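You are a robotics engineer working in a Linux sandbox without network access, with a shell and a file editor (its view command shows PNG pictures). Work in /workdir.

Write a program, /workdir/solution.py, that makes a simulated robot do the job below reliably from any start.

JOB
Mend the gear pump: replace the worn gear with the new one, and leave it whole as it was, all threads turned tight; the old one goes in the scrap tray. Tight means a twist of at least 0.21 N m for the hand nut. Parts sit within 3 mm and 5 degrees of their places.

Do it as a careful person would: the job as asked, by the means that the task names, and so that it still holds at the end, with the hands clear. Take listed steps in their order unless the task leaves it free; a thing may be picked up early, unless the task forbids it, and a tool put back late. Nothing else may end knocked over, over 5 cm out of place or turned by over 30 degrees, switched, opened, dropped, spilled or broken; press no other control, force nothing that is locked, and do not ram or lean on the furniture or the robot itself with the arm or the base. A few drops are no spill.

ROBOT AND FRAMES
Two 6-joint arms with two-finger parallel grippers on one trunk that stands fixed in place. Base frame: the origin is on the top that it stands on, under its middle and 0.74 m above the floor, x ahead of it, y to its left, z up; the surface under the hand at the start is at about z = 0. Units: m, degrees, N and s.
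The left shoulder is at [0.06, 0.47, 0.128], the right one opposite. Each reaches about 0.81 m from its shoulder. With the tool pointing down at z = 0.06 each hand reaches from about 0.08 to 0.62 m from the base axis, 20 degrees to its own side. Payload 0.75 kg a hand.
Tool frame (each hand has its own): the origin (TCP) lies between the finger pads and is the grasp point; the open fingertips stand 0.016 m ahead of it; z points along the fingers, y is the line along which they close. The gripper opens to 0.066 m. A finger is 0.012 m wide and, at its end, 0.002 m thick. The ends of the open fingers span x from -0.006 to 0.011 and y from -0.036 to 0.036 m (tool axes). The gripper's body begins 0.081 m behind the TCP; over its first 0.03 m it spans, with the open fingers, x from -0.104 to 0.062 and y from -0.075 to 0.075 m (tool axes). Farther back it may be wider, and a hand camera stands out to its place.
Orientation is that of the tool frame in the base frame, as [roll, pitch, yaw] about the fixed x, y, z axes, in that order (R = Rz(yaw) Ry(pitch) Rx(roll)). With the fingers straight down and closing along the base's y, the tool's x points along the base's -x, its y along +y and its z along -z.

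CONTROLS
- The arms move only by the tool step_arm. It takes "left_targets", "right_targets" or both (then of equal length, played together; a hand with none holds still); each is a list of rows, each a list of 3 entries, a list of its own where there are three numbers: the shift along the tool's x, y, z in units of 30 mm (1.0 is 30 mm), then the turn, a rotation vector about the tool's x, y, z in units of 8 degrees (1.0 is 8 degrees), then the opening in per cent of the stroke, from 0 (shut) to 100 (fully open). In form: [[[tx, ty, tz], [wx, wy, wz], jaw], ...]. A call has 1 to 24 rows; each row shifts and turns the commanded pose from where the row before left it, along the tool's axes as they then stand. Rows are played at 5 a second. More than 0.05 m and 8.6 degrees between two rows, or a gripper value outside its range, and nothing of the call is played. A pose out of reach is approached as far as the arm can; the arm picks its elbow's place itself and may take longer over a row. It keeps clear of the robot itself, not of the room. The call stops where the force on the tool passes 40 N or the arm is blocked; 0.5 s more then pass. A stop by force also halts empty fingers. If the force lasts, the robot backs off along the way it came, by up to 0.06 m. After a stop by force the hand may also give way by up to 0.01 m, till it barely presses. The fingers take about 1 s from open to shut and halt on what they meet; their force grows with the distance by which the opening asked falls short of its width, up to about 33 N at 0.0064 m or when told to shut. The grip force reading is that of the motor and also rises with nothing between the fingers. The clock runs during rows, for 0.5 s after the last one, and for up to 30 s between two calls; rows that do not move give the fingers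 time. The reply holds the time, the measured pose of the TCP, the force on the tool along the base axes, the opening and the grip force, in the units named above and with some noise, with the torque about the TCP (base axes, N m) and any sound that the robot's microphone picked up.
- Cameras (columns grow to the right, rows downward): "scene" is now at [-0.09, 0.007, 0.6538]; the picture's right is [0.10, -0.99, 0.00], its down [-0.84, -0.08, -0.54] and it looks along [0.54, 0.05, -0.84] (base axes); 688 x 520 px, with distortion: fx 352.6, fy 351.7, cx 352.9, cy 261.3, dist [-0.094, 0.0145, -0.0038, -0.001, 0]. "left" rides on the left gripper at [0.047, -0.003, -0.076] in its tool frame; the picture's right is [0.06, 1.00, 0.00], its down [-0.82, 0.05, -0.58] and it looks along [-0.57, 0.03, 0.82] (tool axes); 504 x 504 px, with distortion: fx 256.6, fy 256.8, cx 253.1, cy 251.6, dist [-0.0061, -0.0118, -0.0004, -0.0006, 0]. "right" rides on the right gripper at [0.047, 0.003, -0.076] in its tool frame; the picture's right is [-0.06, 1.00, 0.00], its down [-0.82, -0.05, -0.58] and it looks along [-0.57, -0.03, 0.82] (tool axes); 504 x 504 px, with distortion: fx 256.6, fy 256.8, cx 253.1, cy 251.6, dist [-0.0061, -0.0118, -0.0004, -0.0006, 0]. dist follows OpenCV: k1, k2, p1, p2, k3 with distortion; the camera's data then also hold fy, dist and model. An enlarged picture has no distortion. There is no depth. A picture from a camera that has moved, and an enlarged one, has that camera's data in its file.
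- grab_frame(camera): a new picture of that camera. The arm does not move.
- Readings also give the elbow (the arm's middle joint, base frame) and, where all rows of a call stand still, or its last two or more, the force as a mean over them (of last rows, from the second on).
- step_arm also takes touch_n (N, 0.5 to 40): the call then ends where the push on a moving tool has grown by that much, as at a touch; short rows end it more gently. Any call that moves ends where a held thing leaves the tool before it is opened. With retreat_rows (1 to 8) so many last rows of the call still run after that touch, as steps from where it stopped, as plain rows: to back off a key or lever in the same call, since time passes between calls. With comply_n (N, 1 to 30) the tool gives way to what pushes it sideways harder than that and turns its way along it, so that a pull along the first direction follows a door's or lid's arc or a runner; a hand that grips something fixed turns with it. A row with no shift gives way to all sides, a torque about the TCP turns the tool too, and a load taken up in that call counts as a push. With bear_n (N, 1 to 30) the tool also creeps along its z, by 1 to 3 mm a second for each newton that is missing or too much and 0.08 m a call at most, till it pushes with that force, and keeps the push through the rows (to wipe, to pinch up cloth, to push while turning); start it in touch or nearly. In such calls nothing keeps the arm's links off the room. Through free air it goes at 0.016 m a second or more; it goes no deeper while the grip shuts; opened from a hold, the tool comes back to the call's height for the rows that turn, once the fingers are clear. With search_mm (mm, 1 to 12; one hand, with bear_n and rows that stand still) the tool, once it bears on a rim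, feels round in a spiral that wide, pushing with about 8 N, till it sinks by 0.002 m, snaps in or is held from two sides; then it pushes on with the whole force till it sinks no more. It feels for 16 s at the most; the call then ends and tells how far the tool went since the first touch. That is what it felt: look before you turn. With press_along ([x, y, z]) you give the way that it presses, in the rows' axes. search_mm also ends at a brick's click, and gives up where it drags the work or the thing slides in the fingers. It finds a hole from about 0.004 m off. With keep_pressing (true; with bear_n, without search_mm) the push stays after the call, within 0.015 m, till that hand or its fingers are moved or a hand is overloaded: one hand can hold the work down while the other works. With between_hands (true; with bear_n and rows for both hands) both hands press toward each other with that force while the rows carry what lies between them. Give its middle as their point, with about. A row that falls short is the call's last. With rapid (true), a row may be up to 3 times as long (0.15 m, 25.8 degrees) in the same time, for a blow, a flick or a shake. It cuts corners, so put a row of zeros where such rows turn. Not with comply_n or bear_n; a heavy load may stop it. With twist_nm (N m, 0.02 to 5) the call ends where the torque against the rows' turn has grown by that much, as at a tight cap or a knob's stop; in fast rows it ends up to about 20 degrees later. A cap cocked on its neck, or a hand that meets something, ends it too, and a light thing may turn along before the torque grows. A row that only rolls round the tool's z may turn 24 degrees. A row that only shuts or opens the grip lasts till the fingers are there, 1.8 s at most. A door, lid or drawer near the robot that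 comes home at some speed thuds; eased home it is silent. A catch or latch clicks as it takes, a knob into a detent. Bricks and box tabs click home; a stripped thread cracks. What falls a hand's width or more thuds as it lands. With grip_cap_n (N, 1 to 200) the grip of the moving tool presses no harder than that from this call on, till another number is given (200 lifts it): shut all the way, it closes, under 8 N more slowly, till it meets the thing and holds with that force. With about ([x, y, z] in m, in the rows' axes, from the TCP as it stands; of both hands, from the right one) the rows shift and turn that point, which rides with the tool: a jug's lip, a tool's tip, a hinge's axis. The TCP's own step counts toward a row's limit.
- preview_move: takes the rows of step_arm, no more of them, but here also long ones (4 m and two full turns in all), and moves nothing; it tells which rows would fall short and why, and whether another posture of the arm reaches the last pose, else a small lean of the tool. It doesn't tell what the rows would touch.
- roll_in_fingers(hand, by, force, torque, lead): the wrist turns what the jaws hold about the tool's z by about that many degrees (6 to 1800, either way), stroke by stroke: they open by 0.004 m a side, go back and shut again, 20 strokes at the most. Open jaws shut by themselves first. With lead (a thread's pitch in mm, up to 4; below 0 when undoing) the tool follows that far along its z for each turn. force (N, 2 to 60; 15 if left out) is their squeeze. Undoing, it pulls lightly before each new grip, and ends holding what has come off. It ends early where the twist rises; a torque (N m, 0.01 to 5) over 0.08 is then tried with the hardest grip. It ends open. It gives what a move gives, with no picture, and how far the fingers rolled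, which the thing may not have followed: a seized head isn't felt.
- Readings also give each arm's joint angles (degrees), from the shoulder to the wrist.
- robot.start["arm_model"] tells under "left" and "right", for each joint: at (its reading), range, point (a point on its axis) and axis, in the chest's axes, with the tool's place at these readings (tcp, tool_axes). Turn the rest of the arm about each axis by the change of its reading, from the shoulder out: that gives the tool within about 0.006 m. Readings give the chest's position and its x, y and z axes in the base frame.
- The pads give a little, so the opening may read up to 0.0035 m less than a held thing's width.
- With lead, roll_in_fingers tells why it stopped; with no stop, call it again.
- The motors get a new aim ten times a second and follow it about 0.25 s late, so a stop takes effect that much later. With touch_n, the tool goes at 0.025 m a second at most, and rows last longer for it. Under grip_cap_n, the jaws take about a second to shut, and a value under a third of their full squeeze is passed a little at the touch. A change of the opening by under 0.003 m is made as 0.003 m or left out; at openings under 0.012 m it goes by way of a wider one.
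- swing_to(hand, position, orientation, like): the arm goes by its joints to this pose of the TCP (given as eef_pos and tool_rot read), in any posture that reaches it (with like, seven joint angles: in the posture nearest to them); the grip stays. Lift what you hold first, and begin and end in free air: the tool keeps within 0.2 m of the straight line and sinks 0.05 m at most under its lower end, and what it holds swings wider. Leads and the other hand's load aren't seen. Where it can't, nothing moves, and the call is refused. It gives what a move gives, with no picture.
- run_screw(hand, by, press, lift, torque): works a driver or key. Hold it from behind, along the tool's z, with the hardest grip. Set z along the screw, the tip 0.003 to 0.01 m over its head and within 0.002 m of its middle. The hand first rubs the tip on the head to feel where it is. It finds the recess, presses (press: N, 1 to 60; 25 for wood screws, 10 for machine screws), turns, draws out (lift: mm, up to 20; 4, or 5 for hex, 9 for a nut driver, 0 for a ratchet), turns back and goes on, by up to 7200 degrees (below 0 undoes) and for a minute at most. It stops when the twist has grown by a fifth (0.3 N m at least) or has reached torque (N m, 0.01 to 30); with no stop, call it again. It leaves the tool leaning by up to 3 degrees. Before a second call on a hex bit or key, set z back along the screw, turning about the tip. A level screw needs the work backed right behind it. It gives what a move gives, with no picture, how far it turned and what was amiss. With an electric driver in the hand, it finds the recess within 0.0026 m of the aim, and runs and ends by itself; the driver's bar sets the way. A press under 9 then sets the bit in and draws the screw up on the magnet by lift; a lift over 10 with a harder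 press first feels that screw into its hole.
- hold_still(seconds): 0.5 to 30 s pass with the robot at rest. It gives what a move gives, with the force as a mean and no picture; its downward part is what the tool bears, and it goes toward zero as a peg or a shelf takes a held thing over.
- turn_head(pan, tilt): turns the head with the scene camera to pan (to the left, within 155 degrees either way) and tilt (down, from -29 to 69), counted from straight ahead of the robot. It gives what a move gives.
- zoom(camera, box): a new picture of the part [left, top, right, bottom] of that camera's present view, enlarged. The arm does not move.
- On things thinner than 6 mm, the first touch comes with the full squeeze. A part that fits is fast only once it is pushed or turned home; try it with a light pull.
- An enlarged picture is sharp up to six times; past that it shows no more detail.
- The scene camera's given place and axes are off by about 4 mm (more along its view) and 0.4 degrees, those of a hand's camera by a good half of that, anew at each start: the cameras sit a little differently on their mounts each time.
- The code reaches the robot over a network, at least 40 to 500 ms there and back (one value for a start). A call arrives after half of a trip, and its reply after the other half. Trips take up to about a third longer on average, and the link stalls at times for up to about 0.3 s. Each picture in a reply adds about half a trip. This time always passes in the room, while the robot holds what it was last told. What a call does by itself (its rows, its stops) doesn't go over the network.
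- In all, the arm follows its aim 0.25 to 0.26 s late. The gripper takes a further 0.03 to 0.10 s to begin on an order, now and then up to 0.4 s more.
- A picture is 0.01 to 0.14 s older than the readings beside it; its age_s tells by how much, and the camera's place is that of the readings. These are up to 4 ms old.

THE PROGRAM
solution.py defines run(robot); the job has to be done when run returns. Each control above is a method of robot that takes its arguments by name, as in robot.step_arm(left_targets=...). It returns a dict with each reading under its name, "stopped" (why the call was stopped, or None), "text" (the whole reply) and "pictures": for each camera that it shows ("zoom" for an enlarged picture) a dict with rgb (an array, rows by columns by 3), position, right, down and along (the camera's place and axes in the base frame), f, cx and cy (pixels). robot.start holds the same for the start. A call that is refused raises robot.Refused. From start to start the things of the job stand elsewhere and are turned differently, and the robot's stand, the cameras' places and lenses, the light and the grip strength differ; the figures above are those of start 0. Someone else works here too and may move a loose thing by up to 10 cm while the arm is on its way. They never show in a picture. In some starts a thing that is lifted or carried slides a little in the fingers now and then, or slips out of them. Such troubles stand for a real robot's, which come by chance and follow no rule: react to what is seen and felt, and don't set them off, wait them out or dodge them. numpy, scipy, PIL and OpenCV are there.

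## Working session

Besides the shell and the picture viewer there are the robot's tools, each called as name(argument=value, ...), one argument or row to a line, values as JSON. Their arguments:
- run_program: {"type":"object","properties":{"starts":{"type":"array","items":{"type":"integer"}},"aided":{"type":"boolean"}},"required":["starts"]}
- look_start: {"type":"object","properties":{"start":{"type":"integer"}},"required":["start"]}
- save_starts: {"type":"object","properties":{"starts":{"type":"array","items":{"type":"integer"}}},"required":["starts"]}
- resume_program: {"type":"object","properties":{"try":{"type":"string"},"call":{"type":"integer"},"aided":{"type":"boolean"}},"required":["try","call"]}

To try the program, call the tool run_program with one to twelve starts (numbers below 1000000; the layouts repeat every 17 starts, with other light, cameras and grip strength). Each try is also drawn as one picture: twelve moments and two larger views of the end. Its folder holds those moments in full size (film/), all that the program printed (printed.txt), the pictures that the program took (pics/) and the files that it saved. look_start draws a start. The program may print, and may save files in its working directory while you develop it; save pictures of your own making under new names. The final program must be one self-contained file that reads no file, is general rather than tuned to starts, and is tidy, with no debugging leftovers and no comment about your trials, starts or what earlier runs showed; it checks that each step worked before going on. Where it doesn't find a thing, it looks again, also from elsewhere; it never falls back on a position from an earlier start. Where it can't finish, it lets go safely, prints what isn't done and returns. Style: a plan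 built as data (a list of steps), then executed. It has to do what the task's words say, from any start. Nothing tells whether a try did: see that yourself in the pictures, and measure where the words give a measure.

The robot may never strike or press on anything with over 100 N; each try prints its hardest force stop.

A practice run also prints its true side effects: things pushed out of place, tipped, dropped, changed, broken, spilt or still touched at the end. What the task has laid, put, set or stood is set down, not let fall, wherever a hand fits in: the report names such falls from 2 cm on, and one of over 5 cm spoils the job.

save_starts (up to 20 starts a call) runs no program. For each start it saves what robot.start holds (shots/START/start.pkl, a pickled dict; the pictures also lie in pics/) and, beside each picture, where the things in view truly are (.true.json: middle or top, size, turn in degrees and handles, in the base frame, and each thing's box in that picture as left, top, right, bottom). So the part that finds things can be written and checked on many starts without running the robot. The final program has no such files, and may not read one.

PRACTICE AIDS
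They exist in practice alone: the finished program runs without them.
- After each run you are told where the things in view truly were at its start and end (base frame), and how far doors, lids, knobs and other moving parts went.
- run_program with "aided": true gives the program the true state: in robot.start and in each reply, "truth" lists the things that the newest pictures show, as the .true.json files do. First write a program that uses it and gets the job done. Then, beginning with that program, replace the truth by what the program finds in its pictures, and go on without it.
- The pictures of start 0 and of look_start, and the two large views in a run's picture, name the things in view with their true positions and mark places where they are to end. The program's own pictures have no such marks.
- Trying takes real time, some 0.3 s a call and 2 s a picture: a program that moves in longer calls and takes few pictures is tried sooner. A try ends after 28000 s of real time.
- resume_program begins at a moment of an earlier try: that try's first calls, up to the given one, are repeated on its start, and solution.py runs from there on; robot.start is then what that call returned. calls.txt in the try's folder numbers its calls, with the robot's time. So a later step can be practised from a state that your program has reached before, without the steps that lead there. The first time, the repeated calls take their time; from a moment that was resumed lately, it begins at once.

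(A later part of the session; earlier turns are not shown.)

```bash
cd /workdir && cat src/60_bench.py
```

```text
# ----------------------------------------------------------------------------
# The bench: what is known of the things, and the ways to look for them
# ----------------------------------------------------------------------------

EASY_YAW = 75 * DEG  # here the gripper's long back points away from the leaflet
OPEN_AIR = np.array([0.23, 0.27])  # here the hand can turn all round without meeting the robot
LEAFLET_LEAN = 0.3


class Bench:
    def __init__(self, robot, arm):
        self.robot, self.arm = robot, arm
        self.eye = HandCamera(robot, arm)
        self.scene = View(robot.start['pictures']['scene'])
        self.things = loose_things()
        self.pump = None
        self.leaflet_gap = None  # over the area: how far it is to the foot of the leaflet
        self.bare = None  # over the area: where there was nothing but the mat at the last overview
        self.ever_bare = np.zeros(AREA.shape[:2], bool)  # the same at any overview: nothing fixed stands there
        self.held = None
        self.grip = None  # the held thing's pose in the tool's frame

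    def solids(self, *but):
        """The shape and pose of all that is known."""
        if self.held:
            self.held.pose = self.arm.pose @ self.grip
        known = [(thing.shape, thing.pose) for thing in self.things.values() if thing not in but]
        return [(shape, pose) for shape, pose in known + [(PUMP, self.pump)] * (PUMP not in but) if pose is not None]

    def alike(self, thing):
        """The other known things of its colour."""
        return [other for other in self.things.values()
                if other.colour is thing.colour and other is not thing and other.pose is not None]

    def hiding(self, view, but):
        return [(shape, inv(view.pose) @ pose) for shape, pose in self.solids(but)]

    def relief(self, but):
        """How high the floor is over the area: the mat, or the top of what a thing can lie on."""
        heights = np.zeros(AREA.shape[:2])
        for shape, pose in self.solids(but, self.held, *(thing for thing in self.things.values() if thing.topples)):
            for solid in shape:
                corners = corners_of([solid], pose)
                top = TRAY_FLOOR if shape is TRAY else corners[:, 2].max()
                heights = np.maximum(heights, top * covered(corners))
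        return heights

    def room_for(self, tool, jaw, but):
        """How far the hand, coming down, stays from all that is known, and its body from all that may be there."""
        robot = [(ROBOT_POST, np.eye(4)), (ARM_FOOT, shift(*self.arm.pivots[0, :2]))]
        body = apply(tool, HAND_BODY)
        hand = np.vstack([body] + [apply(shift(z=z * MM) @ tool, finger_points(jaw)) for z in (0, 12, 24, 36)])
        leaflet = value_at(self.leaflet_gap, hand) + LEAFLET_LEAN * hand[:, 2] - 10 * MM
        below = body[:, 2] - np.where(value_at(self.bare, body), 10 * MM, 35 * MM)
        return min(clearance(hand, self.solids(but, self.held) + robot), leaflet.min(), below.min())

    def grips(self, thing):
        return self.arm.holding if thing.fallen else abs(self.arm.opening - thing.width) < 3.5 * MM

    def in_pump(self, thing):
        """Whether the thing is on its studs or in its pocket, or right over them."""
        return (thing.home is not None and thing.pose is not None
                and norm((self.pump @ thing.home - thing.pose)[:2, 3]) < 6 * MM)

    def raised(self, thing):
        return (thing.pose - self.pump @ thing.home)[2, 3]

    def is_seated(self, thing):
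        """Whether the thing rests in its place; a nut, on its thread."""
        return (self.in_pump(thing) and tilt_of(thing.pose) < 4 * DEG
                and self.raised(thing) < (THREAD + 3.5 * MM if thing.shape is NUT else 2.5 * MM))

    def is_aside(self, thing):
        """Whether the thing is off the pump; a plate must also lie flat, and not in the tray."""
        under = corners_of(thing.shape, thing.pose) * [1, 1, 0]
        awkward = thing.is_plate and (thing.aslant or self.is_in_tray(thing))
        return clearance(under, [(PUMP[:1], self.pump)]) > 0 and not awkward

    def holds_well(self):
        """Whether the held thing is fit to be put in place as it sits in the fingers."""
        return not self.held.fallen and tilt_of(turn(x=np.pi) @ self.grip) < 35 * DEG

    def is_in_tray(self, thing):
        tray = self.things['tray']
        return tray.pose is not None and (np.abs(apply(inv(tray.pose), thing.centre)[:2]) < tray.shape[0].core).all()

    def is_hemmed_in(self, thing):
        """Whether it is a plate off the pump that, as seen or felt, is harder to take at its middle than at an end."""
        if not thing.is_plate or corners_of(thing.shape, thing.pose)[:, 2].min() > 25 * MM:
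            return False
        failed = [np.abs(apply(inv(thing.pose) @ tool, [0, 0, TIP])) for tool in thing.shunned]
        at_middle, at_ends = (sum(norm(tips - [x, 0, 0]) < 15 * MM for tips in failed) for x in (0, PLATE_END))
        cramped = self.room_round(thing, thing.pose) < 2 * MM
        return at_middle - at_ends > (-1 if cramped else 1)

    def room_round(self, plate, pose):
        return max(self.room_for(plate.grasp(pose, yaw_of(pose) + yaw), STROKE, plate) for yaw in (0, np.pi))

    def way_out(self, plate):
        """The slide over the mat that gives a hemmed-in plate room, as the hand now grips it."""
        others, tool, inland = self.solids(plate), self.arm.pose, depth_in(self.ever_bare)

        def worth(slide):
            steps = [shift(*slide[:3, 3] * part) for part in np.linspace(0.2, 1, 5)]
            passing = min(min(clearance(corners_of(plate.shape, step @ plate.pose), others),
                              self.room_for(step @ tool, STROKE, plate)) for step in steps)
            pose = slide @ plate.pose
            rooms = self.room_round(plate, pose), value_at(inland, apply(pose, plate.footprint())).min()
            return 5 * min(passing, 3 * MM) + np.minimum(rooms, 10 * MM) @ [1, 0.5] - 0.05 * norm(slide[:3, 3])

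        return max((shift(*apply(turn(z=yaw), [length * MM, 0, 0])) for length in (20, 35, 55, 80)
                    for yaw in yaw_of(plate.pose) + YAWS[::2]), key=worth)

    def roomy_pinches(self, cover):
        """The grasps of an overturned cover from which there is room to turn it over where it lies."""
        def works(pinch):
            return all(self.room_for(tool, STROKE, cover) > 2 * MM and self.arm.reaches(tool)
                       for tool in [pinch, *cover.somersault(pinch)])

        return [] if cover.aslant else list(filter(works, cover.pinches()))

    def travel(self, tool):
        """Takes the tool there, with what it holds higher than the pump, and round any cramped place."""
        arm, here = self.arm, self.arm.pose
        spin = arm.angles[5] - arm.aim(tool)[1][5]
        if norm((tool - here)[:2, 3]) < 12 * MM and abs(spin) < 20 * DEG:
            return arm.travel(tool, 0)
        lowest = apply(here, [0, 0, TIP])[2]
        if self.held:
            lowest = min(lowest, corners_of(self.held.shape, here @ self.grip)[:, 2].min())
        height = STUD_TOP + 18 * MM + here[2, 3] - lowest
        start, end = (shift(z=max(height - pose[2, 3], 0)) @ pose for pose in (here, tool))
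        way = [pose for part in np.linspace(0.1, 0.9, 9)
               for pose in (start @ turn(z=spin * part), shift(*(start - end)[:3, 3] * part) @ end)]
        if min(self.room_for(pose, arm.opening, None) for pose in way) < 5 * MM:
            swing = arm.bearing(OPEN_AIR) - arm.bearing(here[:2, 3])
            arm.travel(downward((*OPEN_AIR, start[2, 3]), yaw_of(here) + swing), height)
        arm.travel(tool, height)

    def yaw_at_pump(self, thing):
        """Where the camera's side goes: outward at a nut, to see past the cover, and inward at a gear."""
        return yaw_of(self.pump) + np.pi * (thing.home[0, 3] * (1 if thing.shape is GEAR else -1) > 0)

    def best_grasp(self, thing, tools):
        """The best of these poses of the tool on a thing, by room for the hand and ease for the wrist."""
        yaw = self.yaw_at_pump(thing) if self.in_pump(thing) else EASY_YAW

        def cost(tool):
            into_mat = max(-apply(tool, finger_points(STROKE))[:, 2].min(), 0) * thing.aslant
            room = min(self.room_for(tool, thing.jaw_at(tool), thing), 10 * MM - into_mat) / MM
            axis = thing.pose[:3, 2] @ tool[:3, :3] if thing.fallen else [0, 0, -1]
            askew = np.arccos(np.clip(-axis[2], -1, 1)) / (5 * DEG) + 10 * abs(axis[1])
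            failures = sum((np.abs(to_twist(inv(tool) @ other)) < 3 * [0.03] + 3 * [35 * DEG]).all()
                           for other in thing.shunned)
            return (wrap(yaw_of(tool) - yaw) / (90 * DEG)) ** 2 + askew + 12 * failures - 3 * room

        for tool in sorted(tools, key=cost):
            if self.arm.reaches(tool):
                return tool
        raise OutOfReach('a thing is out of reach')

    # Pictures of the whole area

    def face_the_work(self):
        way = np.r_[AREA.mean((0, 1)), 0] - self.scene.pose[:3, 3]
        self.robot.turn_head(pan=np.arctan2(way[1], way[0]) / DEG, tilt=np.arctan2(-way[2], norm(way[:2])) / DEG)
        self.scene = View(self.robot.grab_frame(camera='scene')['pictures']['scene'])
        self.scene.mat = mat_tint(self.scene)
        paper = ndimage.binary_closing(PAPER.likeness(tints_over(self.scene, 0)) > 0.4, iterations=2)
        labels = ndimage.label(paper)[0]
        sheet = labels == np.bincount(labels[paper], minlength=2)[1:].argmax() + 1
        sheet = covered(AREA[sheet]) if sheet.sum() > 1200 else AREA[..., 0] > AREA[..., 0].max() - CELL
        self.leaflet_gap = ndimage.distance_transform_edt(~sheet) * CELL - depth_in(sheet)

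    def look_down(self, at):
        """The scene camera's picture, enlarged on these points."""
        box = box_around(self.scene, at, 0, 1 / 6)
        return View(self.robot.zoom(camera='scene', box=box)['pictures']['zoom'], self.scene.mat)

    def overview(self):
        """A picture of the whole area. A place is bare if the mat shows at it and through the air above it."""
        view = self.look_down(lifted(AREA[15:-45:20, 30:-20:20].reshape(-1, 2), 0))
        self.bare = np.all([ndimage.median_filter(MAT.likeness(tints_over(view, z * MM)), 3) > 0.25
                            for z in (0, 14, 28)], 0)
        self.ever_bare |= self.bare
        return view

    def lookouts(self, near):
        """Pictures of the area from one place after another."""
        yield self.overview()
        for aside in [(0, 0), (0.07, 0.1), (0.07, -0.1), (-0.1, -0.1), (0, 0.18)]:
            tool = downward((*near + aside, 0.22), np.pi / 2)
            roomy = self.room_for(tool, STROKE, None) > 30 * MM and value_at(self.leaflet_gap, tool[None, :3, 3]) > 0.06
            if roomy and self.arm.reaches(tool):
                with suppress(OutOfReach):
                    self.travel(tool)
                view = self.eye.look()
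                view.mat = mat_tint(view)
                yield view
                yield self.overview()

    def spots_on(self, bare, thing):
        """The bare places and turns that have room for a thing and the fingers, nearest to the pump first."""
        room = depth_in(bare)
        stride = 7 if thing.fallen else 2
        places = AREA[::stride, ::stride].reshape(-1, 2)
        places = places[(norm(places - self.arm.pivots[0, :2]) > 0.2) & (value_at(self.leaflet_gap, places) > 0.05)]
        far = np.maximum(norm(places - self.arm.pivots[0, :2]) - 0.46, 0)
        yaws = np.arange(-60, 300, 30) if thing.fallen else np.array([90, 60, 120, 30, 150] if thing.is_plate else [90])
        inland = np.minimum(value_at(depth_in(covered(AREA[self.bare])), places), norm(places) - 0.06)
        behind, across = places[:, 0] > self.pump[0, 3] + 0.03, places[:, 1] < 0.05
        distance = (norm(places - self.pump[:2, 3]) + 3 * np.maximum(0.15 - inland, 0) + 3 * far
                    + 0.1 * behind + 0.3 * across)
        options = []
        for yaw in yaws * DEG:
            least = value_at(room, places[:, None] + apply(turn(z=yaw), thing.footprint())[:, :2]).min(1)
            cost = distance - 15 * np.minimum(least, 20 * MM) + 0.02 * abs(yaw - np.pi / 2)
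            options += [(cost[n], *places[n], yaw) for n in np.flatnonzero(least > 5 * MM)]
        return [((x, y, 0), yaw) for _, x, y, yaw in sorted(options)]

    def spot_for(self, bare, thing, grip):
        """The best pose on a bare place that the hand can give a thing with this grip, as upright as may be."""
        back = -inv(grip)[:2, 2]
        spin = np.pi - np.arctan2(back[1], back[0]) if thing.fallen else 0
        spots = self.spots_on(bare, thing)
        for tilt in np.array(thing.rests if thing.fallen else [180 * thing.overturned]) * DEG:
            for place, yaw in spots:
                pose = thing.resting(place, yaw, tilt, spin)
                tool = pose @ inv(grip)
                if apply(tool, HAND_BODY)[:, 2].min() < 18 * MM:
                    break
                if self.room_for(tool, thing.jaw + 8 * MM, thing) > 8 * MM and self.arm.reaches(tool):
                    return pose

    def free_spot(self):
        """A pose on the mat for the held thing, which leaves room for the plates that are still to come off."""
        self.overview()
        bare = self.bare.copy()
        for shape, pose in self.solids(self.held):
            bare &= ~covered(corners_of(shape, pose))
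        plates = [thing for thing in self.things.values() if thing.is_plate and self.in_pump(thing)]
        spare = bare.copy()
        for plate in [] if self.held.is_plate else plates:
            spot = self.spot_for(spare, plate, inv(plate.grasp(np.eye(4), 0)))
            if spot is not None:
                spare &= ~covered(apply(spot, plate.footprint()))
        for places in (spare, bare):
            spot = self.spot_for(places, self.held, self.grip)
            if spot is not None:
                return spot
        raise Trouble('there is no free place on the mat')

    # The pump

    def whole_pump(self):
        stack = [Prism(113.5, 53.5, 10, (66, 75)), Prism(113.5, 48, 10, (48, 66), shows=''),
                 Prism(42, 22, 3, (75, 87), shows='')]
        return PUMP + stack + [cylinder(28.6, (75, 92.3), (x, 0)) for x in STUDS]

    def pump_in(self, view):
        """The closed pump's pose, going by its two nuts; None if this picture does not show it."""
        shape, fits = self.whole_pump(), []
        nuts = [place for place, _ in patches(view, BLACK, 0.029, 0.087)[:20]]
        for one, other in combinations(nuts, 2):
            way = (one - other) * np.sign(one[1] - other[1] or 1)
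            if abs(norm(way) - (STUDS[0] - STUDS[1]) * MM) < 9 * MM:
                guess = level((*(one + other) / 2, 0), np.arctan2(way[1], way[0]))
                fits.append(find_shape(view, shape, [guess @ turn(z=k * DEG) for k in (0, -3, 3)], 8 * MM,
                                       spread(8, 0.1, 0.3, 4), reaches=(3, 2, 1.5, 1.5)))
        best = max(fits, key=lambda fit: fit.support * (fit.count > 100), default=None)
        if best and best.support > 0.7 and best.count > 100:
            pose = view.pose @ best.pose
            return level((*pose[:2, 3], 0), yaw_of(pose))

    def first_bearings(self):
        """Looks at the closed pump from above. Tells whether it was there."""
        view = self.eye.look()
        self.eye.mat = mat_tint(view)
        guesses = [self.pump @ turn(z=k * DEG) for k in range(-9, 10, 3)]
        fit = find_shape(view, self.whole_pump(), guesses, 0.04, spread(20, 20, 5, 5),
                         reaches=(8, 8, 5, 5, 3, 2, 1.5))
        if fit.support > 0.8:
            self.eye.adopt(view, self.pump, fit)
        return fit.support > 0.8

    def take_bearings(self):
        """Corrects the arm's readings by a picture of the pump, if enough of it shows."""
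        view = self.eye.look(corners_of(PUMP, self.pump))
        doubt, others = self.eye.doubt(self.pump), self.hiding(view, PUMP)
        fit = fit_edges(view, PUMP, inv(view.pose) @ self.pump, doubt, others)
        if fit.support < 0.75:
            fit = find_shape(view, PUMP, [self.pump], 10 * MM, 4 * doubt, others)
        if fit.support > 0.75 and fit.count > 12:
            self.eye.adopt(view, self.pump, fit)

    # Single things

    def surroundings(self, thing, poses, slack):
        """Points round a thing that is within slack of one of these poses."""
        corners = np.vstack([corners_of(thing.shape, pose)[::4] for pose in poses])
        return np.vstack([corners + [x, y, 0] for x in (slack, -slack) for y in (slack, -slack)])

    def tints_on(self, view, thing, pose):
        """The colours that a picture has where the face of this thing's body would be."""
        body = thing.shape[0]
        face = lifted(body.rim[0] * 0.62, thing.middle + (body.top - thing.middle) * pose[2, 2])
        tints = view.tints(view.pixels_of(apply(pose, face))[None])[0]
        return tints[np.isfinite(tints[:, 0])]

    def accept(self, view, thing, fit, by_shape=1.0):
        """Notes the thing's pose if this fit shows it, and not its twin. Over by_shape, any colour will do."""
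        pose = view.pose @ fit.pose
        tints = self.tints_on(view, thing, pose)
        coloured = len(tints) > 5 and np.percentile(thing.colour.likeness(tints), 70) > 0.3
        twins = [other for shape, other in self.solids(thing) if shape is thing.shape]
        found = (fit.support > (thing.proof if coloured else by_shape) and fit.count > 25
                 and all(norm((twin - pose)[:3, 3]) > 15 * MM for twin in twins))
        if found:
            thing.pose = thing.facing(pose, yaw_of(thing.pose)) if thing.is_plate and thing.pose is not None else pose
            if thing.shape is COVER and thing is not self.held and not self.in_pump(thing):
                thing.pose = self.true_side_up(view, thing)
        return found

    def true_side_up(self, view, cover):
        """The cover's pose: it is overturned if there is room for the boss below it, and none shows on top."""
        upright = cover.face_up(cover.pose)
        boss = fit_edges(view, BOSS_TOP, inv(view.pose) @ upright, spread(0.7, 0.7, 0.5, 0.5),
                         reaches=(3, 2, 1.5), glare=0.7)
        room = corners_of(COVER, cover.flipped(upright))[:, 2].min() > -6 * MM
        return cover.flipped(upright) if room and boss.support < 0.45 else upright

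    def recognise(self, thing, guesses, slack, doubt):
        """Looks for the thing within slack of these poses, through the hand's camera."""
        view = self.eye.look(self.surroundings(thing, guesses, slack))
        fit = find_shape(view, thing.shape, guesses, slack, doubt, self.hiding(view, thing), glare=0.7)
        return self.accept(view, thing, fit, by_shape=thing.proof if thing.fallen else 0.85)

    def outlines_at(self, view, thing, place):
        """The likeliest ways, going by its colour, in which the thing lies at about this place."""
        rough = next(best_outlines(view, thing.shape, thing.colour, thing.restings(place)[::2], thing.size * 0.6))
        place = *apply(rough, [0, 0, thing.middle])[:2], place[2]
        return islice(best_outlines(view, thing.shape, thing.colour, thing.restings(place), thing.size * 0.3), 30)

    def identify(self, view, thing, guesses):
        """Looks in a picture for the thing, lying roughly in one of these ways. A nut or gear must show whole."""
        others, (body, *ends), fits = self.hiding(view, thing), thing.shape, []
        slack = thing.size / (2.5 if thing.is_plate else 5)

        def share(fit):
            return fit.count / len(edges_in(view, thing.shape, fit.pose, ())[0]) if thing.topples else fit.support

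        def ends_shown(pose):
            return fit_edges(view, ends, pose, spread(0.3, 0.3, 0.3, 0.3), others + [([body], pose)],
                             reaches=(2, 1.5)).evidence

        for guess in guesses:
            fits.append(find_shape(view, thing.shape, thing.turned(guess), slack, spread(6, 6, 6, 8), others,
                                   glare=0.7, reaches=(8, 8, 5, 5, 3, 2, 1.5)))
            if share(fits[-1]) > thing.proof + 0.07:
                break
        fit = max(fits, key=share)
        if thing.topples:
            pose = max(fit.pose, thing.flipped(fit.pose), key=ends_shown)
            fit = fit_edges(view, thing.shape, pose, spread(1, 1, 2, 2), others, glare=0.7, reaches=(3, 2, 1.5))
        return share(fit) > thing.proof + 0.02 and self.accept(view, thing, fit)

    def seen_in_pump(self, thing):
        """Measures how far a thing stands over its home; the hand is above it."""
        self.take_bearings()
        home = self.pump @ thing.home
        for heights in ([np.clip(self.raised(thing), 0, thing.entry)], np.arange(0, thing.entry + 3 * MM, 3 * MM)):
            guesses = [shift(z=z) @ home for z in heights]
            if thing.shape is GEAR:
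                guesses = [pose for guess in guesses for pose in thing.turned(guess)]
            if self.recognise(thing, guesses, 2 * MM, spread(0.5, 3, 1.5, 3)):
                return True
        return False

    def seen_near(self, thing, guesses, slack):
        tilt = 3 if thing.fallen or thing.aslant else 1.5
        return self.recognise(thing, guesses, slack, spread(slack / MM, 4, tilt, 5))

    def seen_again(self, thing):
        return self.in_pump(thing) and self.seen_in_pump(thing) or self.seen_near(thing, [thing.pose], 8 * MM)

    def hover_over(self, thing, pose):
        """Takes the hand to where its camera has a good view of a thing that stands so. Gives the grasp below."""
        if not self.held:
            self.arm.jaw = thing.jaw
        rise = thing.height - thing.hold[1] + (0.11 if self.held or thing.shape is TRAY else 0.04)
        tool = self.best_grasp(thing, thing.grasps_from_above(pose))
        self.travel(max((shift(z=rise + more) @ tool for more in np.arange(10) * 10 * MM),
                        key=lambda tool: min(self.room_for(tool, STROKE, thing), 10 * MM)))
        return tool

    def unexplained(self, view, thing, near):
        """The places, each on its floor, of the patches in a picture that may be the thing; the likeliest first."""
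        eye, relief, found = view.pose[:3, 3], self.relief(thing), []
        height = thing.shape[0].top * 0.7
        floors = np.arange(STUD_TOP, 0, -2 * MM)
        alike = [(other.shape, other.pose) for other in self.alike(thing)]
        for place, strength in patches(view, thing.colour, thing.size, height):
            ray = eye + np.outer((floors + height - eye[2]) / (height - eye[2]), np.r_[place, height] - eye)
            landed = value_at(relief, ray) > floors - 2 * MM
            for point in ray[landed & ~np.r_[False, landed[:-1]]]:
                if clearance(point[None], alike) > 3 * MM:
                    found.append((strength / (1 + (norm(point[:2] - near) / 0.15) ** 2), *point[:2]))
        places = np.array(sorted(found, reverse=True)).reshape(-1, 3)[:, 1:]
        places = places[(value_at(self.leaflet_gap, places) > 10 * MM) & (norm(places - near) < 0.32)]
        return [place for place in np.column_stack([places, value_at(relief, places)])
                if self.arm.reaches(downward(place + [0, 0, 0.06], EASY_YAW))]

    def take_stock(self):
        """Notes the pump's parts, and where the scene camera shows what else the hand must keep clear of."""
        for thing in self.things.values():
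            thing.pose = None if thing.home is None else self.pump @ thing.home
        for thing in self.things['tray'], self.things['new gear']:
            for place in self.unexplained(self.overview(), thing, self.pump[:2, 3])[:4]:
                view = self.look_down(self.surroundings(thing, thing.turned(thing.resting(place)), 20 * MM))
                if self.identify(view, thing, self.outlines_at(view, thing, place)):
                    break

    def revisit(self, thing):
        """Looks for the thing where it was last seen, or under where it was last held."""
        if self.in_pump(thing):
            self.hover_over(thing, self.pump @ thing.home @ shift(z=min(self.raised(thing), thing.entry)))
            return self.seen_in_pump(thing)
        place = *thing.centre[:2], value_at(self.relief(thing), thing.centre[None])[0]
        upright = thing.resting(place, yaw_of(thing.pose))
        if thing.topples and tilt_of(thing.pose) > FALLEN:
            return self.inspect(thing, np.array(place))
        if (thing.aslant or thing.overturned) and thing.centre[2] < STUD_TOP:
            self.hover_over(thing, level(thing.face_up(thing.pose)[:3, 3], yaw_of(thing.pose)))
            return self.seen_near(thing, [thing.pose], 15 * MM) or self.inspect(thing, np.array(place))
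        self.hover_over(thing, upright)
        return self.seen_near(thing, thing.turned(upright), 10 * MM + thing.size / 5)

    def inspect(self, thing, place):
        """Looks from above for the thing at about this place, however it lies."""
        if thing.home is not None and norm(place[:2] - (self.pump @ thing.home)[:2, 3]) < 25 * MM:
            before, thing.pose = thing.pose, self.pump @ thing.home
            if self.revisit(thing):
                return True
            view = self.eye.look(self.surroundings(thing, [thing.pose @ shift(z=thing.entry / 2)], 10 * MM))
            if self.identify(view, thing, thing.askew(thing.pose)):
                return True
            thing.pose = before
        upright = thing.resting(place, yaw_of(self.pump))
        tool = self.hover_over(thing, shift(z=40 * MM * thing.is_plate) @ upright)
        view = self.eye.look(self.surroundings(thing, thing.turned(upright), 25 * MM))
        found = any(self.identify(view, thing, self.outlines_at(view, thing, spot))
                    for spot in self.unexplained(view, thing, place[:2])[:2] + [place])
        thing.shunned += [] if found else [tool]
        return found

    def search(self, thing):
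        near, tried = (self.pump if thing.pose is None else thing.pose)[:2, 3], []
        for view in self.lookouts(near):
            places = self.unexplained(view, thing, near)
            for place in islice((new for new in places if all(norm(new - old) > 10 * MM for old in tried)), 3):
                tried.append(place)
                with suppress(OutOfReach):
                    if self.inspect(thing, place):
                        return True
        return False

    def locate(self, thing):
        """Ends with the hand over the thing and its pose freshly measured."""
        if not (thing.pose is not None and self.revisit(thing) or self.search(thing)):
            for twin in self.alike(thing):
                twin.pose = twin.pose if self.in_pump(twin) else None
            raise Trouble('a part is nowhere to be seen')
        thing.fallen = thing.topples and tilt_of(thing.pose) > FALLEN

    def measure_grip(self):
        """Measures how the held thing sits in the fingers. Tells whether it could."""
        thing = self.held
        if not self.arm.holding:
            raise Trouble('the fingers hold nothing')
        tool, pivot = self.arm.pose, shift(z=TIP - 4 * MM)
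        slides = [tool @ pivot @ turn(y=pitch * DEG) @ shift(z=z * MM) @ inv(pivot) @ self.grip
                  for pitch in range(-28, 29, 7) for z in (-3, 0, 3, 6)]
        tries = [([tool @ self.grip], 3 * MM, spread(1.5, 1, 2 if thing.period else 0.2, 3)),
                 (slides, 10 * MM, spread(6, 2, 4, 3))]
        if thing.fallen:
            tries[0] = (thing.turned(tool @ self.grip), 5 * MM, spread(4, 4, 4, 5))
        found = self.grips(thing) and any(self.recognise(thing, *each) for each in tries)
        if found:
            self.grip = inv(self.arm.pose) @ thing.pose
        return found

    def check_grip(self):
        if not self.measure_grip():
            raise Trouble('the held part is not where it should be')
```

```bash
cd /workdir && cat src/70_fitter.py src/90_plan.py; cat work/j13.py; cat work/dev.py
```

```text
# ----------------------------------------------------------------------------
# The work. Each step goes on from whatever state it finds, so it can be tried again.
# ----------------------------------------------------------------------------

SNUG, TIGHT = 0.15, 0.4  # N m as read, which includes the wrist's own friction
FREE_PULL = 19  # N: a nut that takes more to lift is still on its thread
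OVER_BOSS = 86 * MM
LIGHT_GRIP, FULL_GRIP = 14, 200  # N


class Fitter:
    def __init__(self, robot):
        self.arm = Arm(robot)
        self.bench = Bench(robot, self.arm)

    # Taking hold and letting go

    def reach_round(self, thing, grasps=Thing.grasps, choice=None):
        """Brings the open fingers round a thing that has just been located. Gives the grasp."""
        arm, bench = self.arm, self.bench
        first = bench.best_grasp(thing, choice or grasps(thing))
        thing.shunned.append(first)
        above = shift(z=30 * MM if thing.fallen else 20 * MM)
        if thing.is_plate:
            above = shift(*-first[:3, 2] * (thing.shape[0].top + 6 * MM))
        arm.jaw = thing.jaw_at(first)
        if thing.fallen or abs(arm.aim(first)[2]) > 30 * DEG or tilt_of(inv(arm.pose) @ first) > 15 * DEG:
            bench.travel(shift(z=30 * MM) @ above @ first)
        arm.move(above @ first, touch_n=25)
        if not bench.seen_again(thing):
            raise Trouble('a part is no longer where it was')
        tool = min(grasps(thing), key=lambda tool: norm(to_twist(inv(first) @ tool)))
        arm.settle(above @ tool, (1.5, 9, 2, 3), tries=2)
        arm.move(tool, 5 * MM, touch_n=25)
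        arm.settle(tool, (0.8, 1.1, 0.8, 1.5), tries=2)
        return tool

    def close_on(self, thing, force=FULL_GRIP):
        """Gives the thing's pose in the tool's frame."""
        arm, bench = self.arm, self.bench
        grip = inv(arm.pose) @ (thing.pose if thing.is_plate else thing.facing(thing.pose, yaw_of(arm.pose)))
        arm.queue_rest()
        arm.queue_jaw(0)
        arm.play(grip_cap_n=force)
        if not bench.grips(thing):
            raise Trouble('the fingers did not close on the part')
        thing.shunned.clear()
        return shift(y=-grip[1, 3] * thing.is_plate) @ grip

    def let_go(self, jaw):
        arm, bench = self.arm, self.bench
        bench.solids()
        bench.held, arm.load = None, 0.0
        arm.queue_rest()
        arm.queue_jaw(min(jaw, STROKE))
        arm.play(grip_cap_n=FULL_GRIP)

    def slide_clear(self, plate):
        """Takes a hemmed-in plate wherever the fingers fit, and draws it over the mat to where there is room."""
        arm, bench = self.arm, self.bench
        self.reach_round(plate, Thing.side_grasps)
        grip = self.close_on(plate)
        plate.pose = arm.pose @ grip
        arm.push(shift(z=MM) @ bench.way_out(plate) @ arm.pose, 4 * MM, touch_n=25)
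        plate.pose = arm.pose @ grip
        self.let_go(STROKE)
        arm.move(shift(z=50 * MM) @ arm.pose, 15 * MM)

    def turn_over(self, cover, choice):
        """Takes an overturned cover off its middle, so lightly that it swings, and lays it down the right way up."""
        arm = self.arm
        pinch = self.reach_round(cover, Thing.pinches, choice)
        if not cover.overturned:
            raise Trouble('it is not clear which way up the cover lies')
        self.close_on(cover, LIGHT_GRIP)
        arm.load = cover.weight / 2
        for tool in cover.somersault(pinch):
            arm.push(tool, 8 * MM)
        self.let_go(STROKE)
        cover.pose = cover.resting((*cover.pose[:2, 3], 0), yaw_of(cover.pose))
        arm.move(shift(z=50 * MM) @ arm.pose, 15 * MM)

    def lift(self):
        """Lifts the held thing clear of the pump or of its floor. A cocked plate would jam, so it is levelled first."""
        arm, bench, thing = self.arm, self.bench, self.bench.held
        arm.load = thing.weight
        bench.solids()
        if thing.is_plate and 4 * DEG < tilt_of(thing.pose) < 45 * DEG and thing.centre[2] > 50 * MM:
            high_end = shift(x=np.sign(thing.pose[2, 0]) * STUDS[0] * MM)
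            flat = level((thing.pose @ high_end)[:3, 3], yaw_of(thing.pose)) @ inv(high_end)
            arm.push(flat @ inv(bench.grip), 2 * MM)
            bench.solids()
        if bench.in_pump(thing):
            rise = thing.entry + 12 * MM - bench.raised(thing)
            axis = (bench.pump @ thing.home - thing.pose)[:2, 3].clip(-MM, MM) / 2
            arm.push(shift(*axis, max(rise, 0)) @ arm.pose, 5 * MM)
        else:
            arm.push(shift(z=20 * MM) @ arm.pose, 7 * MM)

    def take(self, thing, unless):
        """Lifts the thing with a good grip, unless it already lies as it should. Tells whether it is held.

        A hemmed-in plate is first slid clear, and an overturned cover turned over. What has fallen over, or sits badly
        in the fingers, is set down on the mat and taken anew.
        """
        bench = self.bench
        for attempt in range(6):
            if bench.held is not thing:
                bench.locate(thing)
                if unless(thing):
                    return False
                if thing.overturned and (choice := bench.roomy_pinches(thing)):
                    self.turn_over(thing, choice)
                    continue
                if attempt < 2 and bench.is_hemmed_in(thing):
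                    self.slide_clear(thing)
                    continue
                self.reach_round(thing)
                bench.grip = (self.unscrew if thing.shape is NUT and bench.is_seated(thing) else self.close_on)(thing)
                bench.held = thing
            self.lift()
            if bench.measure_grip() and bench.holds_well():
                return True
            self.lay_down(bench.free_spot())
        raise Trouble('a part cannot be given a good grip')

    def lay_down(self, pose):
        """Sets the held thing down in this pose and rises over it."""
        arm, bench, thing = self.arm, self.bench, self.bench.held
        bench.travel(shift(z=28 * MM) @ pose @ inv(bench.grip))
        sure = bench.measure_grip()
        tool = pose @ inv(bench.grip)
        arm.move(shift(z=(12 if sure else 24) * MM) @ tool, 7 * MM)
        for _ in range(3):  # a joint's friction can pass for a touch
            arm.push(shift(z=-12 * MM) @ tool, 2.5 * MM, touch_n=8)
            if (arm.pose - tool)[2, 3] < 5 * MM:
                break
        self.let_go(max(thing.jaw + 8 * MM, arm.opening + 12 * MM))
        arm.move(shift(z=thing.height - thing.hold[1] + 30 * MM) @ arm.pose, 15 * MM)

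    def recover(self):
        """After a trouble: keeps a part that is still held, else opens the fingers and rises."""
        arm, thing = self.arm, self.bench.held
        arm.rows = []
        if not (thing and arm.holding):
            self.let_go(thing.jaw if thing else max(arm.opening + 6 * MM, arm.jaw))
            arm.push(shift(z=max(0.13 - arm.pose[2, 3], 0)) @ arm.pose, 15 * MM)

    # Nuts

    def regrip(self, nut, way):
        """Grips a nut anew, with the wrist wound back for a stroke that is clockwise if way is 1."""
        arm = self.arm
        nut.shunned.clear()
        place = *(self.bench.pump @ nut.home)[:2, 3], max(nut.pose[2, 3] + nut.hold[1], OVER_BOSS) + TIP
        arm.queue_rest(downward(place, yaw_of(arm.pose)))
        arm.queue_jaw(nut.jaw)
        arm.queue_roll(arm.angles[5] - way * WRIST_END)
        arm.play()
        arm.settle(downward(place, yaw_of(arm.pose)), (1.5, 1.5, 1, 8), tries=2)
        arm.queue_rest()
        arm.queue_jaw(0)
        arm.queue(shift(z=-1.5 * MM * (way > 0)) @ arm.command)

    def turn_nut(self, nut, angle, pace=None, **options):
        """Turns the gripped nut clockwise and keeps count of its height."""
        arm, bench = self.arm, self.bench
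        before = arm.angles[5]
        arm.queue_roll(angle, pace)
        arm.play(**options)
        if abs(arm.opening - nut.width) > 2 * MM:
            raise Trouble('the fingers are not squarely on the nut')
        height = bench.raised(nut) + (arm.angles[5] - before) / (2 * np.pi) * PITCH
        nut.pose = bench.pump @ nut.home @ shift(z=np.clip(height, 0, THREAD))

    def unscrew(self, nut):
        """Turns a nut between the open fingers until a light pull lifts it. Gives its pose in the tool's frame."""
        arm, bench = self.arm, self.bench
        for _ in range(11):
            self.regrip(nut, -1)
            self.turn_nut(nut, arm.angles[5] - WRIST_END)
            if bench.raised(nut) > THREAD - PITCH / 2:
                tool = arm.pose
                arm.push(shift(z=4.5 * MM) @ tool, 2 * MM)
                if (arm.pose - tool)[2, 3] > 2.2 * MM and arm.pull < FREE_PULL:
                    return inv(tool) @ nut.facing(nut.pose, yaw_of(tool))
                arm.push(tool)
        raise Trouble('the nut does not come off')

    def tighten(self, nut):
        """Runs a nut down, and turns it in small steps once it resists, until it is tight."""
        arm = self.arm
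        for _ in range(11):
            self.regrip(nut, 1)
            torques = [0.0]
            while arm.angles[5] > 10 * DEG - WRIST_END and len(torques) < 60:
                self.turn_nut(nut, (1 if torques[-1] > TIGHT else 2.5) * DEG)
                torques.append(arm.torque)
                if min(torques[-2:]) > TIGHT:
                    return
                if max(torques[-2:]) < SNUG:
                    pace = 15 * DEG if self.bench.raised(nut) < 3 * PITCH else None
                    self.turn_nut(nut, arm.angles[5] + WRIST_END, pace, twist_nm=SNUG)
        raise Trouble('the nut does not get tight')

    def screw_on(self, nut):
        arm, bench = self.arm, self.bench
        self.put_in(nut)
        self.reach_round(nut)
        self.tighten(nut)
        arm.queue_jaw(nut.jaw)
        arm.play()
        arm.move(shift(z=25 * MM) @ arm.pose, 15 * MM)
        if not bench.revisit(nut) or bench.raised(nut) > 3 * MM:
            raise Trouble('the nut is not down on the cover')

    # The other steps

    def find_pump(self, _):
        arm, bench = self.arm, self.bench
        bench.face_the_work()
        for view in bench.lookouts(OPEN_AIR):
            bench.pump = bench.pump_in(view)
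            if bench.pump is not None:
                bench.take_stock()
                arm.jaw = STROKE
                arm.travel(bench.pump @ downward((0, 0, 0.16), np.pi / 2), 0.2)
                if bench.eye.calibrate() and bench.first_bearings():
                    return
        raise Trouble('the pump is nowhere to be seen')

    def set_aside(self, thing):
        bench = self.bench
        if self.take(thing, unless=bench.is_aside):
            self.lay_down(bench.free_spot())
            bench.locate(thing)
            if not bench.is_aside(thing):
                raise Trouble('a part is not laid aside')

    def tell_gears(self, worn):
        """Finds out in which pocket the worn gear is: it is browner than the drive gear."""
        bench = self.bench
        drive, new = bench.things['drive gear'], bench.things['new gear']
        gears = [drive, worn]
        for yaw in (0, np.pi / 2):
            for gear, x in zip(gears, POCKETS):
                gear.home = shift(x * MM, 0, 15.3 * MM)
                gear.pose = bench.pump @ gear.home
            bench.travel(bench.pump @ downward((0, 0, 0.125), yaw))
            if bench.seen_in_pump(worn) and bench.seen_in_pump(drive):
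                view = bench.eye.look(corners_of(PUMP[1:2], bench.pump))
                browner = np.diff([np.median(bench.tints_on(view, gear, gear.pose)[:, 0]) for gear in gears])[0]
                if browner < 0:
                    drive.home, drive.pose, worn.home, worn.pose = worn.home, worn.pose, drive.home, drive.pose
                new.home = worn.home
                if abs(browner) > 0.1:
                    return
        raise Trouble('the gears cannot be told apart')

    def scrap(self, gear):
        bench, tray = self.bench, self.bench.things['tray']
        if self.take(gear, unless=bench.is_in_tray):
            bench.locate(tray)
            self.lay_down(gear.resting((*tray.pose[:2, 3], TRAY_FLOOR), yaw_of(gear.pose)))
            bench.locate(gear)
        bench.locate(tray)
        if not bench.is_in_tray(gear):
            raise Trouble('the gear is not in the tray')

    def seat_for(self, thing, yaw):
        """The thing's pose in the pump that is turned nearest to yaw; a gear's meshes with the drive gear."""
        bench = self.bench
        seat = bench.pump @ thing.home
        if thing.shape is GEAR:
            seat = seat @ turn(z=thing.period / 2 - yaw_of(inv(bench.pump) @ bench.things['drive gear'].pose))
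        return thing.facing(shift(z=THREAD * (thing.shape is NUT)) @ seat, yaw)

    def lower_to(self, pose):
        """Lowers the held thing to this pose. Tells whether it got there.

        After a stop the hand gives way upward even if the thing was home, so a gentler push follows.
        """
        arm, bench, thing = self.arm, self.bench, self.bench.held
        for beyond in (2 * MM, 0):
            played = arm.push(shift(z=-beyond) @ pose @ inv(bench.grip), 4 * MM, touch_n=22)
            bench.check_grip()
            if played or tilt_of(thing.pose) > 2 * DEG:
                break
        return (thing.pose - pose)[2, 3] < 2 * MM and tilt_of(thing.pose) < 4 * DEG

    def put_in(self, thing):
        arm, bench = self.arm, self.bench
        if not self.take(thing, unless=bench.is_seated):
            return
        home = bench.pump @ thing.home
        seat = self.seat_for(thing, bench.yaw_at_pump(thing) + wrap(yaw_of(thing.pose) - yaw_of(arm.pose), np.pi))
        bench.travel(shift(z=STUD_TOP + 12 * MM - seat[2, 3]) @ seat @ inv(bench.grip))
        bench.check_grip()
        if thing.shape is not GEAR:
            bench.take_bearings()
        elif not bench.seen_in_pump(bench.things['drive gear']):
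            raise Trouble('the drive gear is not to be seen')
        seat = self.seat_for(thing, yaw_of(seat))
        mouth = shift(z=home[2, 3] + thing.entry - seat[2, 3]) @ seat
        arm.move(shift(z=7 * MM) @ mouth @ inv(bench.grip), 12 * MM)
        for aside in np.array([(0, 0), (0, 0), (0.8, 0), (-0.8, 0), (0, 0.8), (0, -0.8)]) * MM:
            arm.move(shift(*aside, 3 * MM) @ mouth @ inv(bench.grip), 4 * MM)
            bench.take_bearings()
            bench.check_grip()
            arm.settle(shift(*aside, 2.5 * MM) @ mouth @ inv(bench.grip), (0.45, 1.3, 0.6, 0.35),
                       ahead=TIP + thing.hold[1])
            if self.lower_to(shift(*aside, -5 * MM) @ mouth) and self.lower_to(seat):
                break
            arm.push(shift(z=7 * MM) @ mouth @ inv(bench.grip), 5 * MM)
        else:
            raise Trouble('a part does not go in')
        self.let_go(thing.jaw)
        arm.move(shift(z=thing.height - thing.hold[1] + 25 * MM) @ arm.pose, 15 * MM)
        if not (bench.seen_in_pump(thing) and bench.is_seated(thing)):
            raise Trouble('a part is not down in its place')

    def withdraw(self, _):
        """Sets down what is still held, and lifts the open hand clear."""
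        arm, bench = self.arm, self.bench
        self.recover()
        if bench.held:
            self.lift()
            self.lay_down(bench.free_spot())
        arm.jaw = STROKE
        arm.travel(downward((*arm.pose[:2, 3], 0.25), yaw_of(arm.pose)), 0.25)


# ----------------------------------------------------------------------------
# The plan
# ----------------------------------------------------------------------------

PLAN = [
    ('find the pump', Fitter.find_pump, None),
    ('take off the left nut', Fitter.set_aside, 'left nut'),
    ('take off the right nut', Fitter.set_aside, 'right nut'),
    ('lift off the cover', Fitter.set_aside, 'cover'),
    ('lift off the bearing plate', Fitter.set_aside, 'bearing plate'),
    ('lift off the wear plate', Fitter.set_aside, 'wear plate'),
    ('find the worn gear', Fitter.tell_gears, 'worn gear'),
    ('put the worn gear in the scrap tray', Fitter.scrap, 'worn gear'),
    ('put in the new gear', Fitter.put_in, 'new gear'),
    ('put back the wear plate', Fitter.put_in, 'wear plate'),
    ('put back the bearing plate', Fitter.put_in, 'bearing plate'),
    ('put back the cover', Fitter.put_in, 'cover'),
    ('screw on the left nut', Fitter.screw_on, 'left nut'),
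    ('screw on the right nut', Fitter.screw_on, 'right nut'),
    ('go over the left nut again', Fitter.screw_on, 'left nut'),
    ('see that the worn gear is still in the tray', Fitter.scrap, 'worn gear'),
    ('take the hand away', Fitter.withdraw, None),
]
ATTEMPTS = 8


def carry_out(fitter, step, refusal):
    """Tries a step until it has worked. Tells whether it has."""
    words, action, name = step
    for attempt in range(ATTEMPTS):
        try:
            if attempt:
                fitter.recover()
            action(fitter, fitter.bench.things.get(name))
            return True
        except (Trouble, refusal) as trouble:
            print(f'{words}: {trouble}')
    return False


def run(robot):
    fitter = Fitter(robot)
    for number, step in enumerate(PLAN):
        if not carry_out(fitter, step, robot.Refused):
            carry_out(fitter, PLAN[-1], robot.Refused)
            print('Not done:', '; '.join(words for words, _, _ in PLAN[number:-1] or [step]))
            return
    print('The pump is mended.')
def true_of(name):
    G.robot.grab_frame(camera='left'); L=[t for t in G.truth if name in t['name']]
    if not L: G.robot.grab_frame(camera='scene'); L=[t for t in G.truth if name in t['name']]
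    return [(np.round(np.array(t['centre'])/MM).tolist(),t['yaw'],t.get('tilt')) for t in L]
def overturn(fitter):
    """fault injection: leaves the cover on its boss"""
    a=fitter.arm; b=fitter.bench; c=b.things['cover']; b.locate(c)
    ok=[g for g in c.pinches() if all(b.room_for(t,STROKE,c)>2*MM and a.reaches(t) for t in [g,*c.somersault(shift(z=.012)@g)])]
    if not ok: print(' no room to overturn'); return False
    g=fitter.reach_round(c,Thing.pinches,ok); fitter.close_on(c,LIGHT_GRIP); a.load=2
    path=list(c.somersault(shift(z=.012)@g))
    for t in path[:6]: a.push(t,8*MM)
    a.push(path[6],8*MM)
    fitter.let_go(STROKE); a.move(shift(z=50*MM)@a.pose,15*MM); print(' overturned?',true_of('cover'),'c%d'%G.robot.n); return True
_turn=Fitter.turn_over
def turn_over(self,c,choice):
    push=self.arm.push
    def spy(p,pace=25*MM,**o):
        r=push(p,pace,**o)
        if pace==8*MM: self.bench.eye.look(); log('   SWING',[(t['centre'],t.get('tilt')) for t in G.truth if 'cover' in t['name']])
        return r
    self.arm.push=spy
    try: _turn(self,c,choice)
    finally: del self.arm.push
    print('  turned',true_of('cover'),'c%d'%G.robot.n)
Fitter.turn_over=turn_over
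def job(fitter,first):
    if not steps(fitter,first,4): return
    b=fitter.bench; c=b.things['cover']
    for k in range(3):
        try: overturn(fitter)
        except Trouble as e: print(' injection trouble',e); fitter.recover()
        if not carry_out(fitter,('retake',lambda f,t:(f.take(t,lambda t:False),f.lay_down(b.free_spot())),'cover'),G.robot.Refused): break
        print(' retaken',true_of('cover'))


# ============================ development wrapper ============================
import pickle, os, time, glob, json, traceback
np.set_printoptions(precision=2, suppress=True, linewidth=170)
def tw(T):
    t=to_twist(T); return np.r_[t[:3]/MM,t[3:]/DEG]
class G: fitter=None; robot=None; f=None; nfit=0; true0=None; t0=time.time(); tag=''; truth=[]; marks=[]
def log(*a):
    G.f.write(' '.join(str(x) for x in a)+'\n'); G.f.flush()
def PP():
    p=G.fitter and G.fitter.bench.pump
    return np.eye(4) if p is None or p is False else p
def show_pose(T):
    T=inv(PP())@T; return '%s yaw %.1f tilt %s'%(T[:3,3]/MM,yaw_of(T)/DEG,T[:2,2]/DEG)
def true_lines(*names):
    for t in G.truth:
        if any(n in t['name'] for n in names) and G.true0 is not None:
            c=np.array(t.get('centre',t.get('top')))-[*G.true0,0]
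            if norm(c)<.45: log('        TRUE',t['name'],np.array([c[1],-c[0],c[2]])/MM,'yaw',t['yaw']-90,'tilt',t.get('tilt'),t.get('foot_top_z'))
class Proxy:
    def __init__(s,robot): s.r=robot; s.start=robot.start; s.Refused=robot.Refused; s.n=0; s.last=robot.start; s.t=robot.start.get('t')
    def __getattr__(s,name):
        fn=getattr(s.r,name)
        def call(**k):
            r=fn(**k); s.n+=1; s.last=r; s.t=r.get('t',s.t)
            if r.get('truth'): G.truth=r['truth']
            o={a:b for a,b in k.items() if 'targets' not in a}
            line='%d %s %s'%(s.n,name,o or '')
            if 'left_targets' in k:
                rows=k['left_targets']; line+=' rows %d d %s w %s jaw %.1f'%(len(rows),np.sum([x[0] for x in rows],0)*30,np.sum([x[1] for x in rows],0)*8,rows[-1][2]*.66)
            if 'left_eef_pos' in r:
                line+='\n      t %.1f (%.0f) F %s M %s open %.1f grip %.1f q5 %.1f'%(r['t'],time.time()-G.t0,np.array(r['left_contact_force']),np.array(r['left_moment']),r['left_opening']*1e3,r['left_grasp_force'],r['left_joint angles'][6])
                if G.fitter:
                    arm=G.fitter.arm; old=dict(arm.__dict__); arm.note(r); line+=' tip '+show_pose(arm.pose@shift(z=TIP)); arm.__dict__.update(old)
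                if r.get('stopped'): line+='\n      STOP '+r['stopped']
                if r.get('sound'): line+='\n      SOUND '+str(r['sound'])
            log(line)
            return r
        return call
_fit_edges=fit_edges
def fit_edges(view,shape,guess,doubt,others=(),**o):
    fit=_fit_edges(view,shape,guess,doubt,others,**o); G.nfit+=1
    name=next((k for k,v in globals().items() if v is shape and k.isupper()),'other')
    log('    fit %d %s sup %.2f n %d %s  off %s'%(G.nfit,name,fit.support,fit.count,show_pose(view.pose@fit.pose),tw(inv(guess)@fit.pose)))
    im=((view.rgb/255)**.8*255).astype(np.uint8)
    for pose,col in ((guess,(255,0,255)),(fit.pose,(0,255,0))):
        p=visible_edges(shape,pose,others)[0]; px=view.project(apply(pose,p))
        for u in px[view.shows(px)][::1 if col[1] else 3]: cv2.circle(im,tuple(int(x) for x in np.rint(u*16)),12,col,-1,cv2.LINE_AA,4)
    cv2.putText(im,'%d %s %.2f c%d'%(G.nfit,name,fit.support,G.robot.n),(4,18),0,.6,(255,255,0),2)
    cv2.imwrite('fit_%04d.jpg'%G.nfit,im[...,::-1],[1,88])
    d={k:v for k,v in view.__dict__.items() if k not in('rgb','blocked')}
    G.fits.append(dict(n=G.nfit,call=G.robot.n,name=name,view=d,blocked=cv2.imencode('.png',view.blocked)[1],guess=guess,doubt=doubt,options=o,pose=fit.pose,pump=PP(),truth=G.truth,place=G.place,
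        others=[(next((k for k,v in globals().items() if v is s and k.isupper()),None),p) for s,p in others]))
    return fit
G.fits=[]
_accept=Bench.accept
def accept(self,view,thing,fit,**k):
    found=_accept(self,view,thing,fit,**k); name=next(k for k,v in self.things.items() if v is thing)
    log('    recognise',name,found,'sup %.2f tilt %.0f'%(fit.support,tilt_of(view.pose@fit.pose)/DEG),'centre',apply(inv(PP())@view.pose@fit.pose,[0,0,thing.height/2])/MM); true_lines(name.split()[-1] if 'nut' in name else name); return found
Bench.accept=accept
_outlines=Bench.outlines_at
def outlines_at(self,view,thing,place):
    log('  > outlines',apply(inv(PP()),place)/MM); G.place=(next(k for k,v in self.things.items() if v is thing),place); return _outlines(self,view,thing,place)
Bench.outlines_at=outlines_at
_identify=Bench.identify
def identify(self,view,thing,guesses):
    log('  > identify first fit',G.nfit+1)
    try: return _identify(self,view,thing,guesses)
    finally: G.place=None
G.place=None
Bench.identify=identify
def traced(cls,*names):
    for name in names:
        def make(fn,name):
            def call(self,*a,**k):
                log('  >',name); return fn(self,*a,**k)
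            return call
        setattr(cls,name,make(getattr(cls,name),name))
traced(Fitter,*[n for n in Fitter.__dict__ if n[0]!='_' and not any(s[1] is getattr(Fitter,n) for s in PLAN)]); traced(Bench,'locate','search','inspect','measure_grip','free_spot','travel')
def print(*a):
    import builtins; builtins.print(*a); log('PRINT',*a)
def save_state(fitter,number):
    b=fitter.bench; cut=lambda o,*k:{a:v for a,v in o.__dict__.items() if a not in k}
    state=dict(number=number,t=G.robot.t,call=G.robot.n,start=G.start,true0=G.true0,arm=cut(fitter.arm,'robot','reply'),eye=cut(b.eye,'robot','arm','lens'),lens=b.eye.lens.__dict__,
        bench=cut(b,'robot','arm','eye','things','held','scene'),scene=b.scene.__dict__,held=next((k for k,v in b.things.items() if v is b.held),None),things={k:(v.home,v.pose,v.fallen) for k,v in b.things.items()})
    for k in('lens','scene'): state[k]=dict(state[k],rgb=state[k]['rgb'].astype(np.uint8)[:1,:1],blocked=state[k]['blocked'].shape)
    pickle.dump(state,open('ckpt_%02d.pkl'%number,'wb'))
def load_state(robot):
    states=[pickle.load(open(f,'rb')) for f in sorted(glob.glob('/workdir/runs/*_start%d*/ckpt_*.pkl'%G.start))]
    s=min(states[::-1],key=lambda s:abs(s['t']-robot.start['t'])+50*norm(s['arm']['reading'][:3,3]-robot.start['left_eef_pos']))
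    print('resuming at step',s['number'],'t',s['t'],robot.start['t'])
    def new(cls,d): o=cls.__new__(cls); o.__dict__.update(d); return o
    view=lambda d:new(View,dict(d,blocked=np.zeros(d['blocked'],np.uint8)))
    arm=new(Arm,dict(s['arm'],robot=robot)); arm.note(robot.start)
    b=new(Bench,dict(s['bench'],robot=robot,arm=arm,things=loose_things(),scene=view(s['scene']),eye=new(HandCamera,dict(s['eye'],robot=robot,arm=arm,lens=view(s['lens'])))))
    for k,(home,pose,fallen) in s['things'].items(): b.things[k].home,b.things[k].pose,b.things[k].fallen=home,pose,fallen
    b.held=b.things.get(s['held']); G.true0=s['true0']; robot.n=s['call']
    return new(Fitter,dict(arm=arm,bench=b)),s['number']
def steps(fitter,first,last):
    for number in range(first,min(last,len(PLAN))):
        log('=====',number,PLAN[number][0]); ok=carry_out(fitter,PLAN[number],G.robot.Refused)
        (log if ok else print)('step',number,PLAN[number][0],'ok' if ok else 'FAILED','call',G.robot.n,'t',G.robot.t,'real %.0f'%(time.time()-G.t0))
        log('LEADS',(fitter.arm.leads/DEG).ravel())
        if not ok: return False
        if 'left_eef_pos' not in G.robot.last: G.robot.hold_still(seconds=.5)
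        save_state(fitter,number+1); G.marks.append('%d@%d'%(number+1,G.robot.n))
        pickle.dump(G.fits,open('fits.pkl','wb'))
    return True
def run(robot):
    G.f=open('calls.log','a'); G.start=int(os.getcwd().split('_start')[-1].split('_')[0]); G.robot=robot=Proxy(robot); G.t0=time.time()
    for t in robot.start.get('truth',[]):
        if t['name']=='pump cover': G.true0=t['centre'][:2]
    try:
        fitter,first=load_state(robot) if robot.start['t']>1 else (Fitter(robot),0)
        G.fitter=fitter; first and log('===== 0 resumed'); job(fitter,first)
    except Exception: print(traceback.format_exc())
    finally: pickle.dump(G.fits,open('fits.pkl','wb')); print('ckpts',*G.marks,'real %.0f'%(time.time()-G.t0))
```

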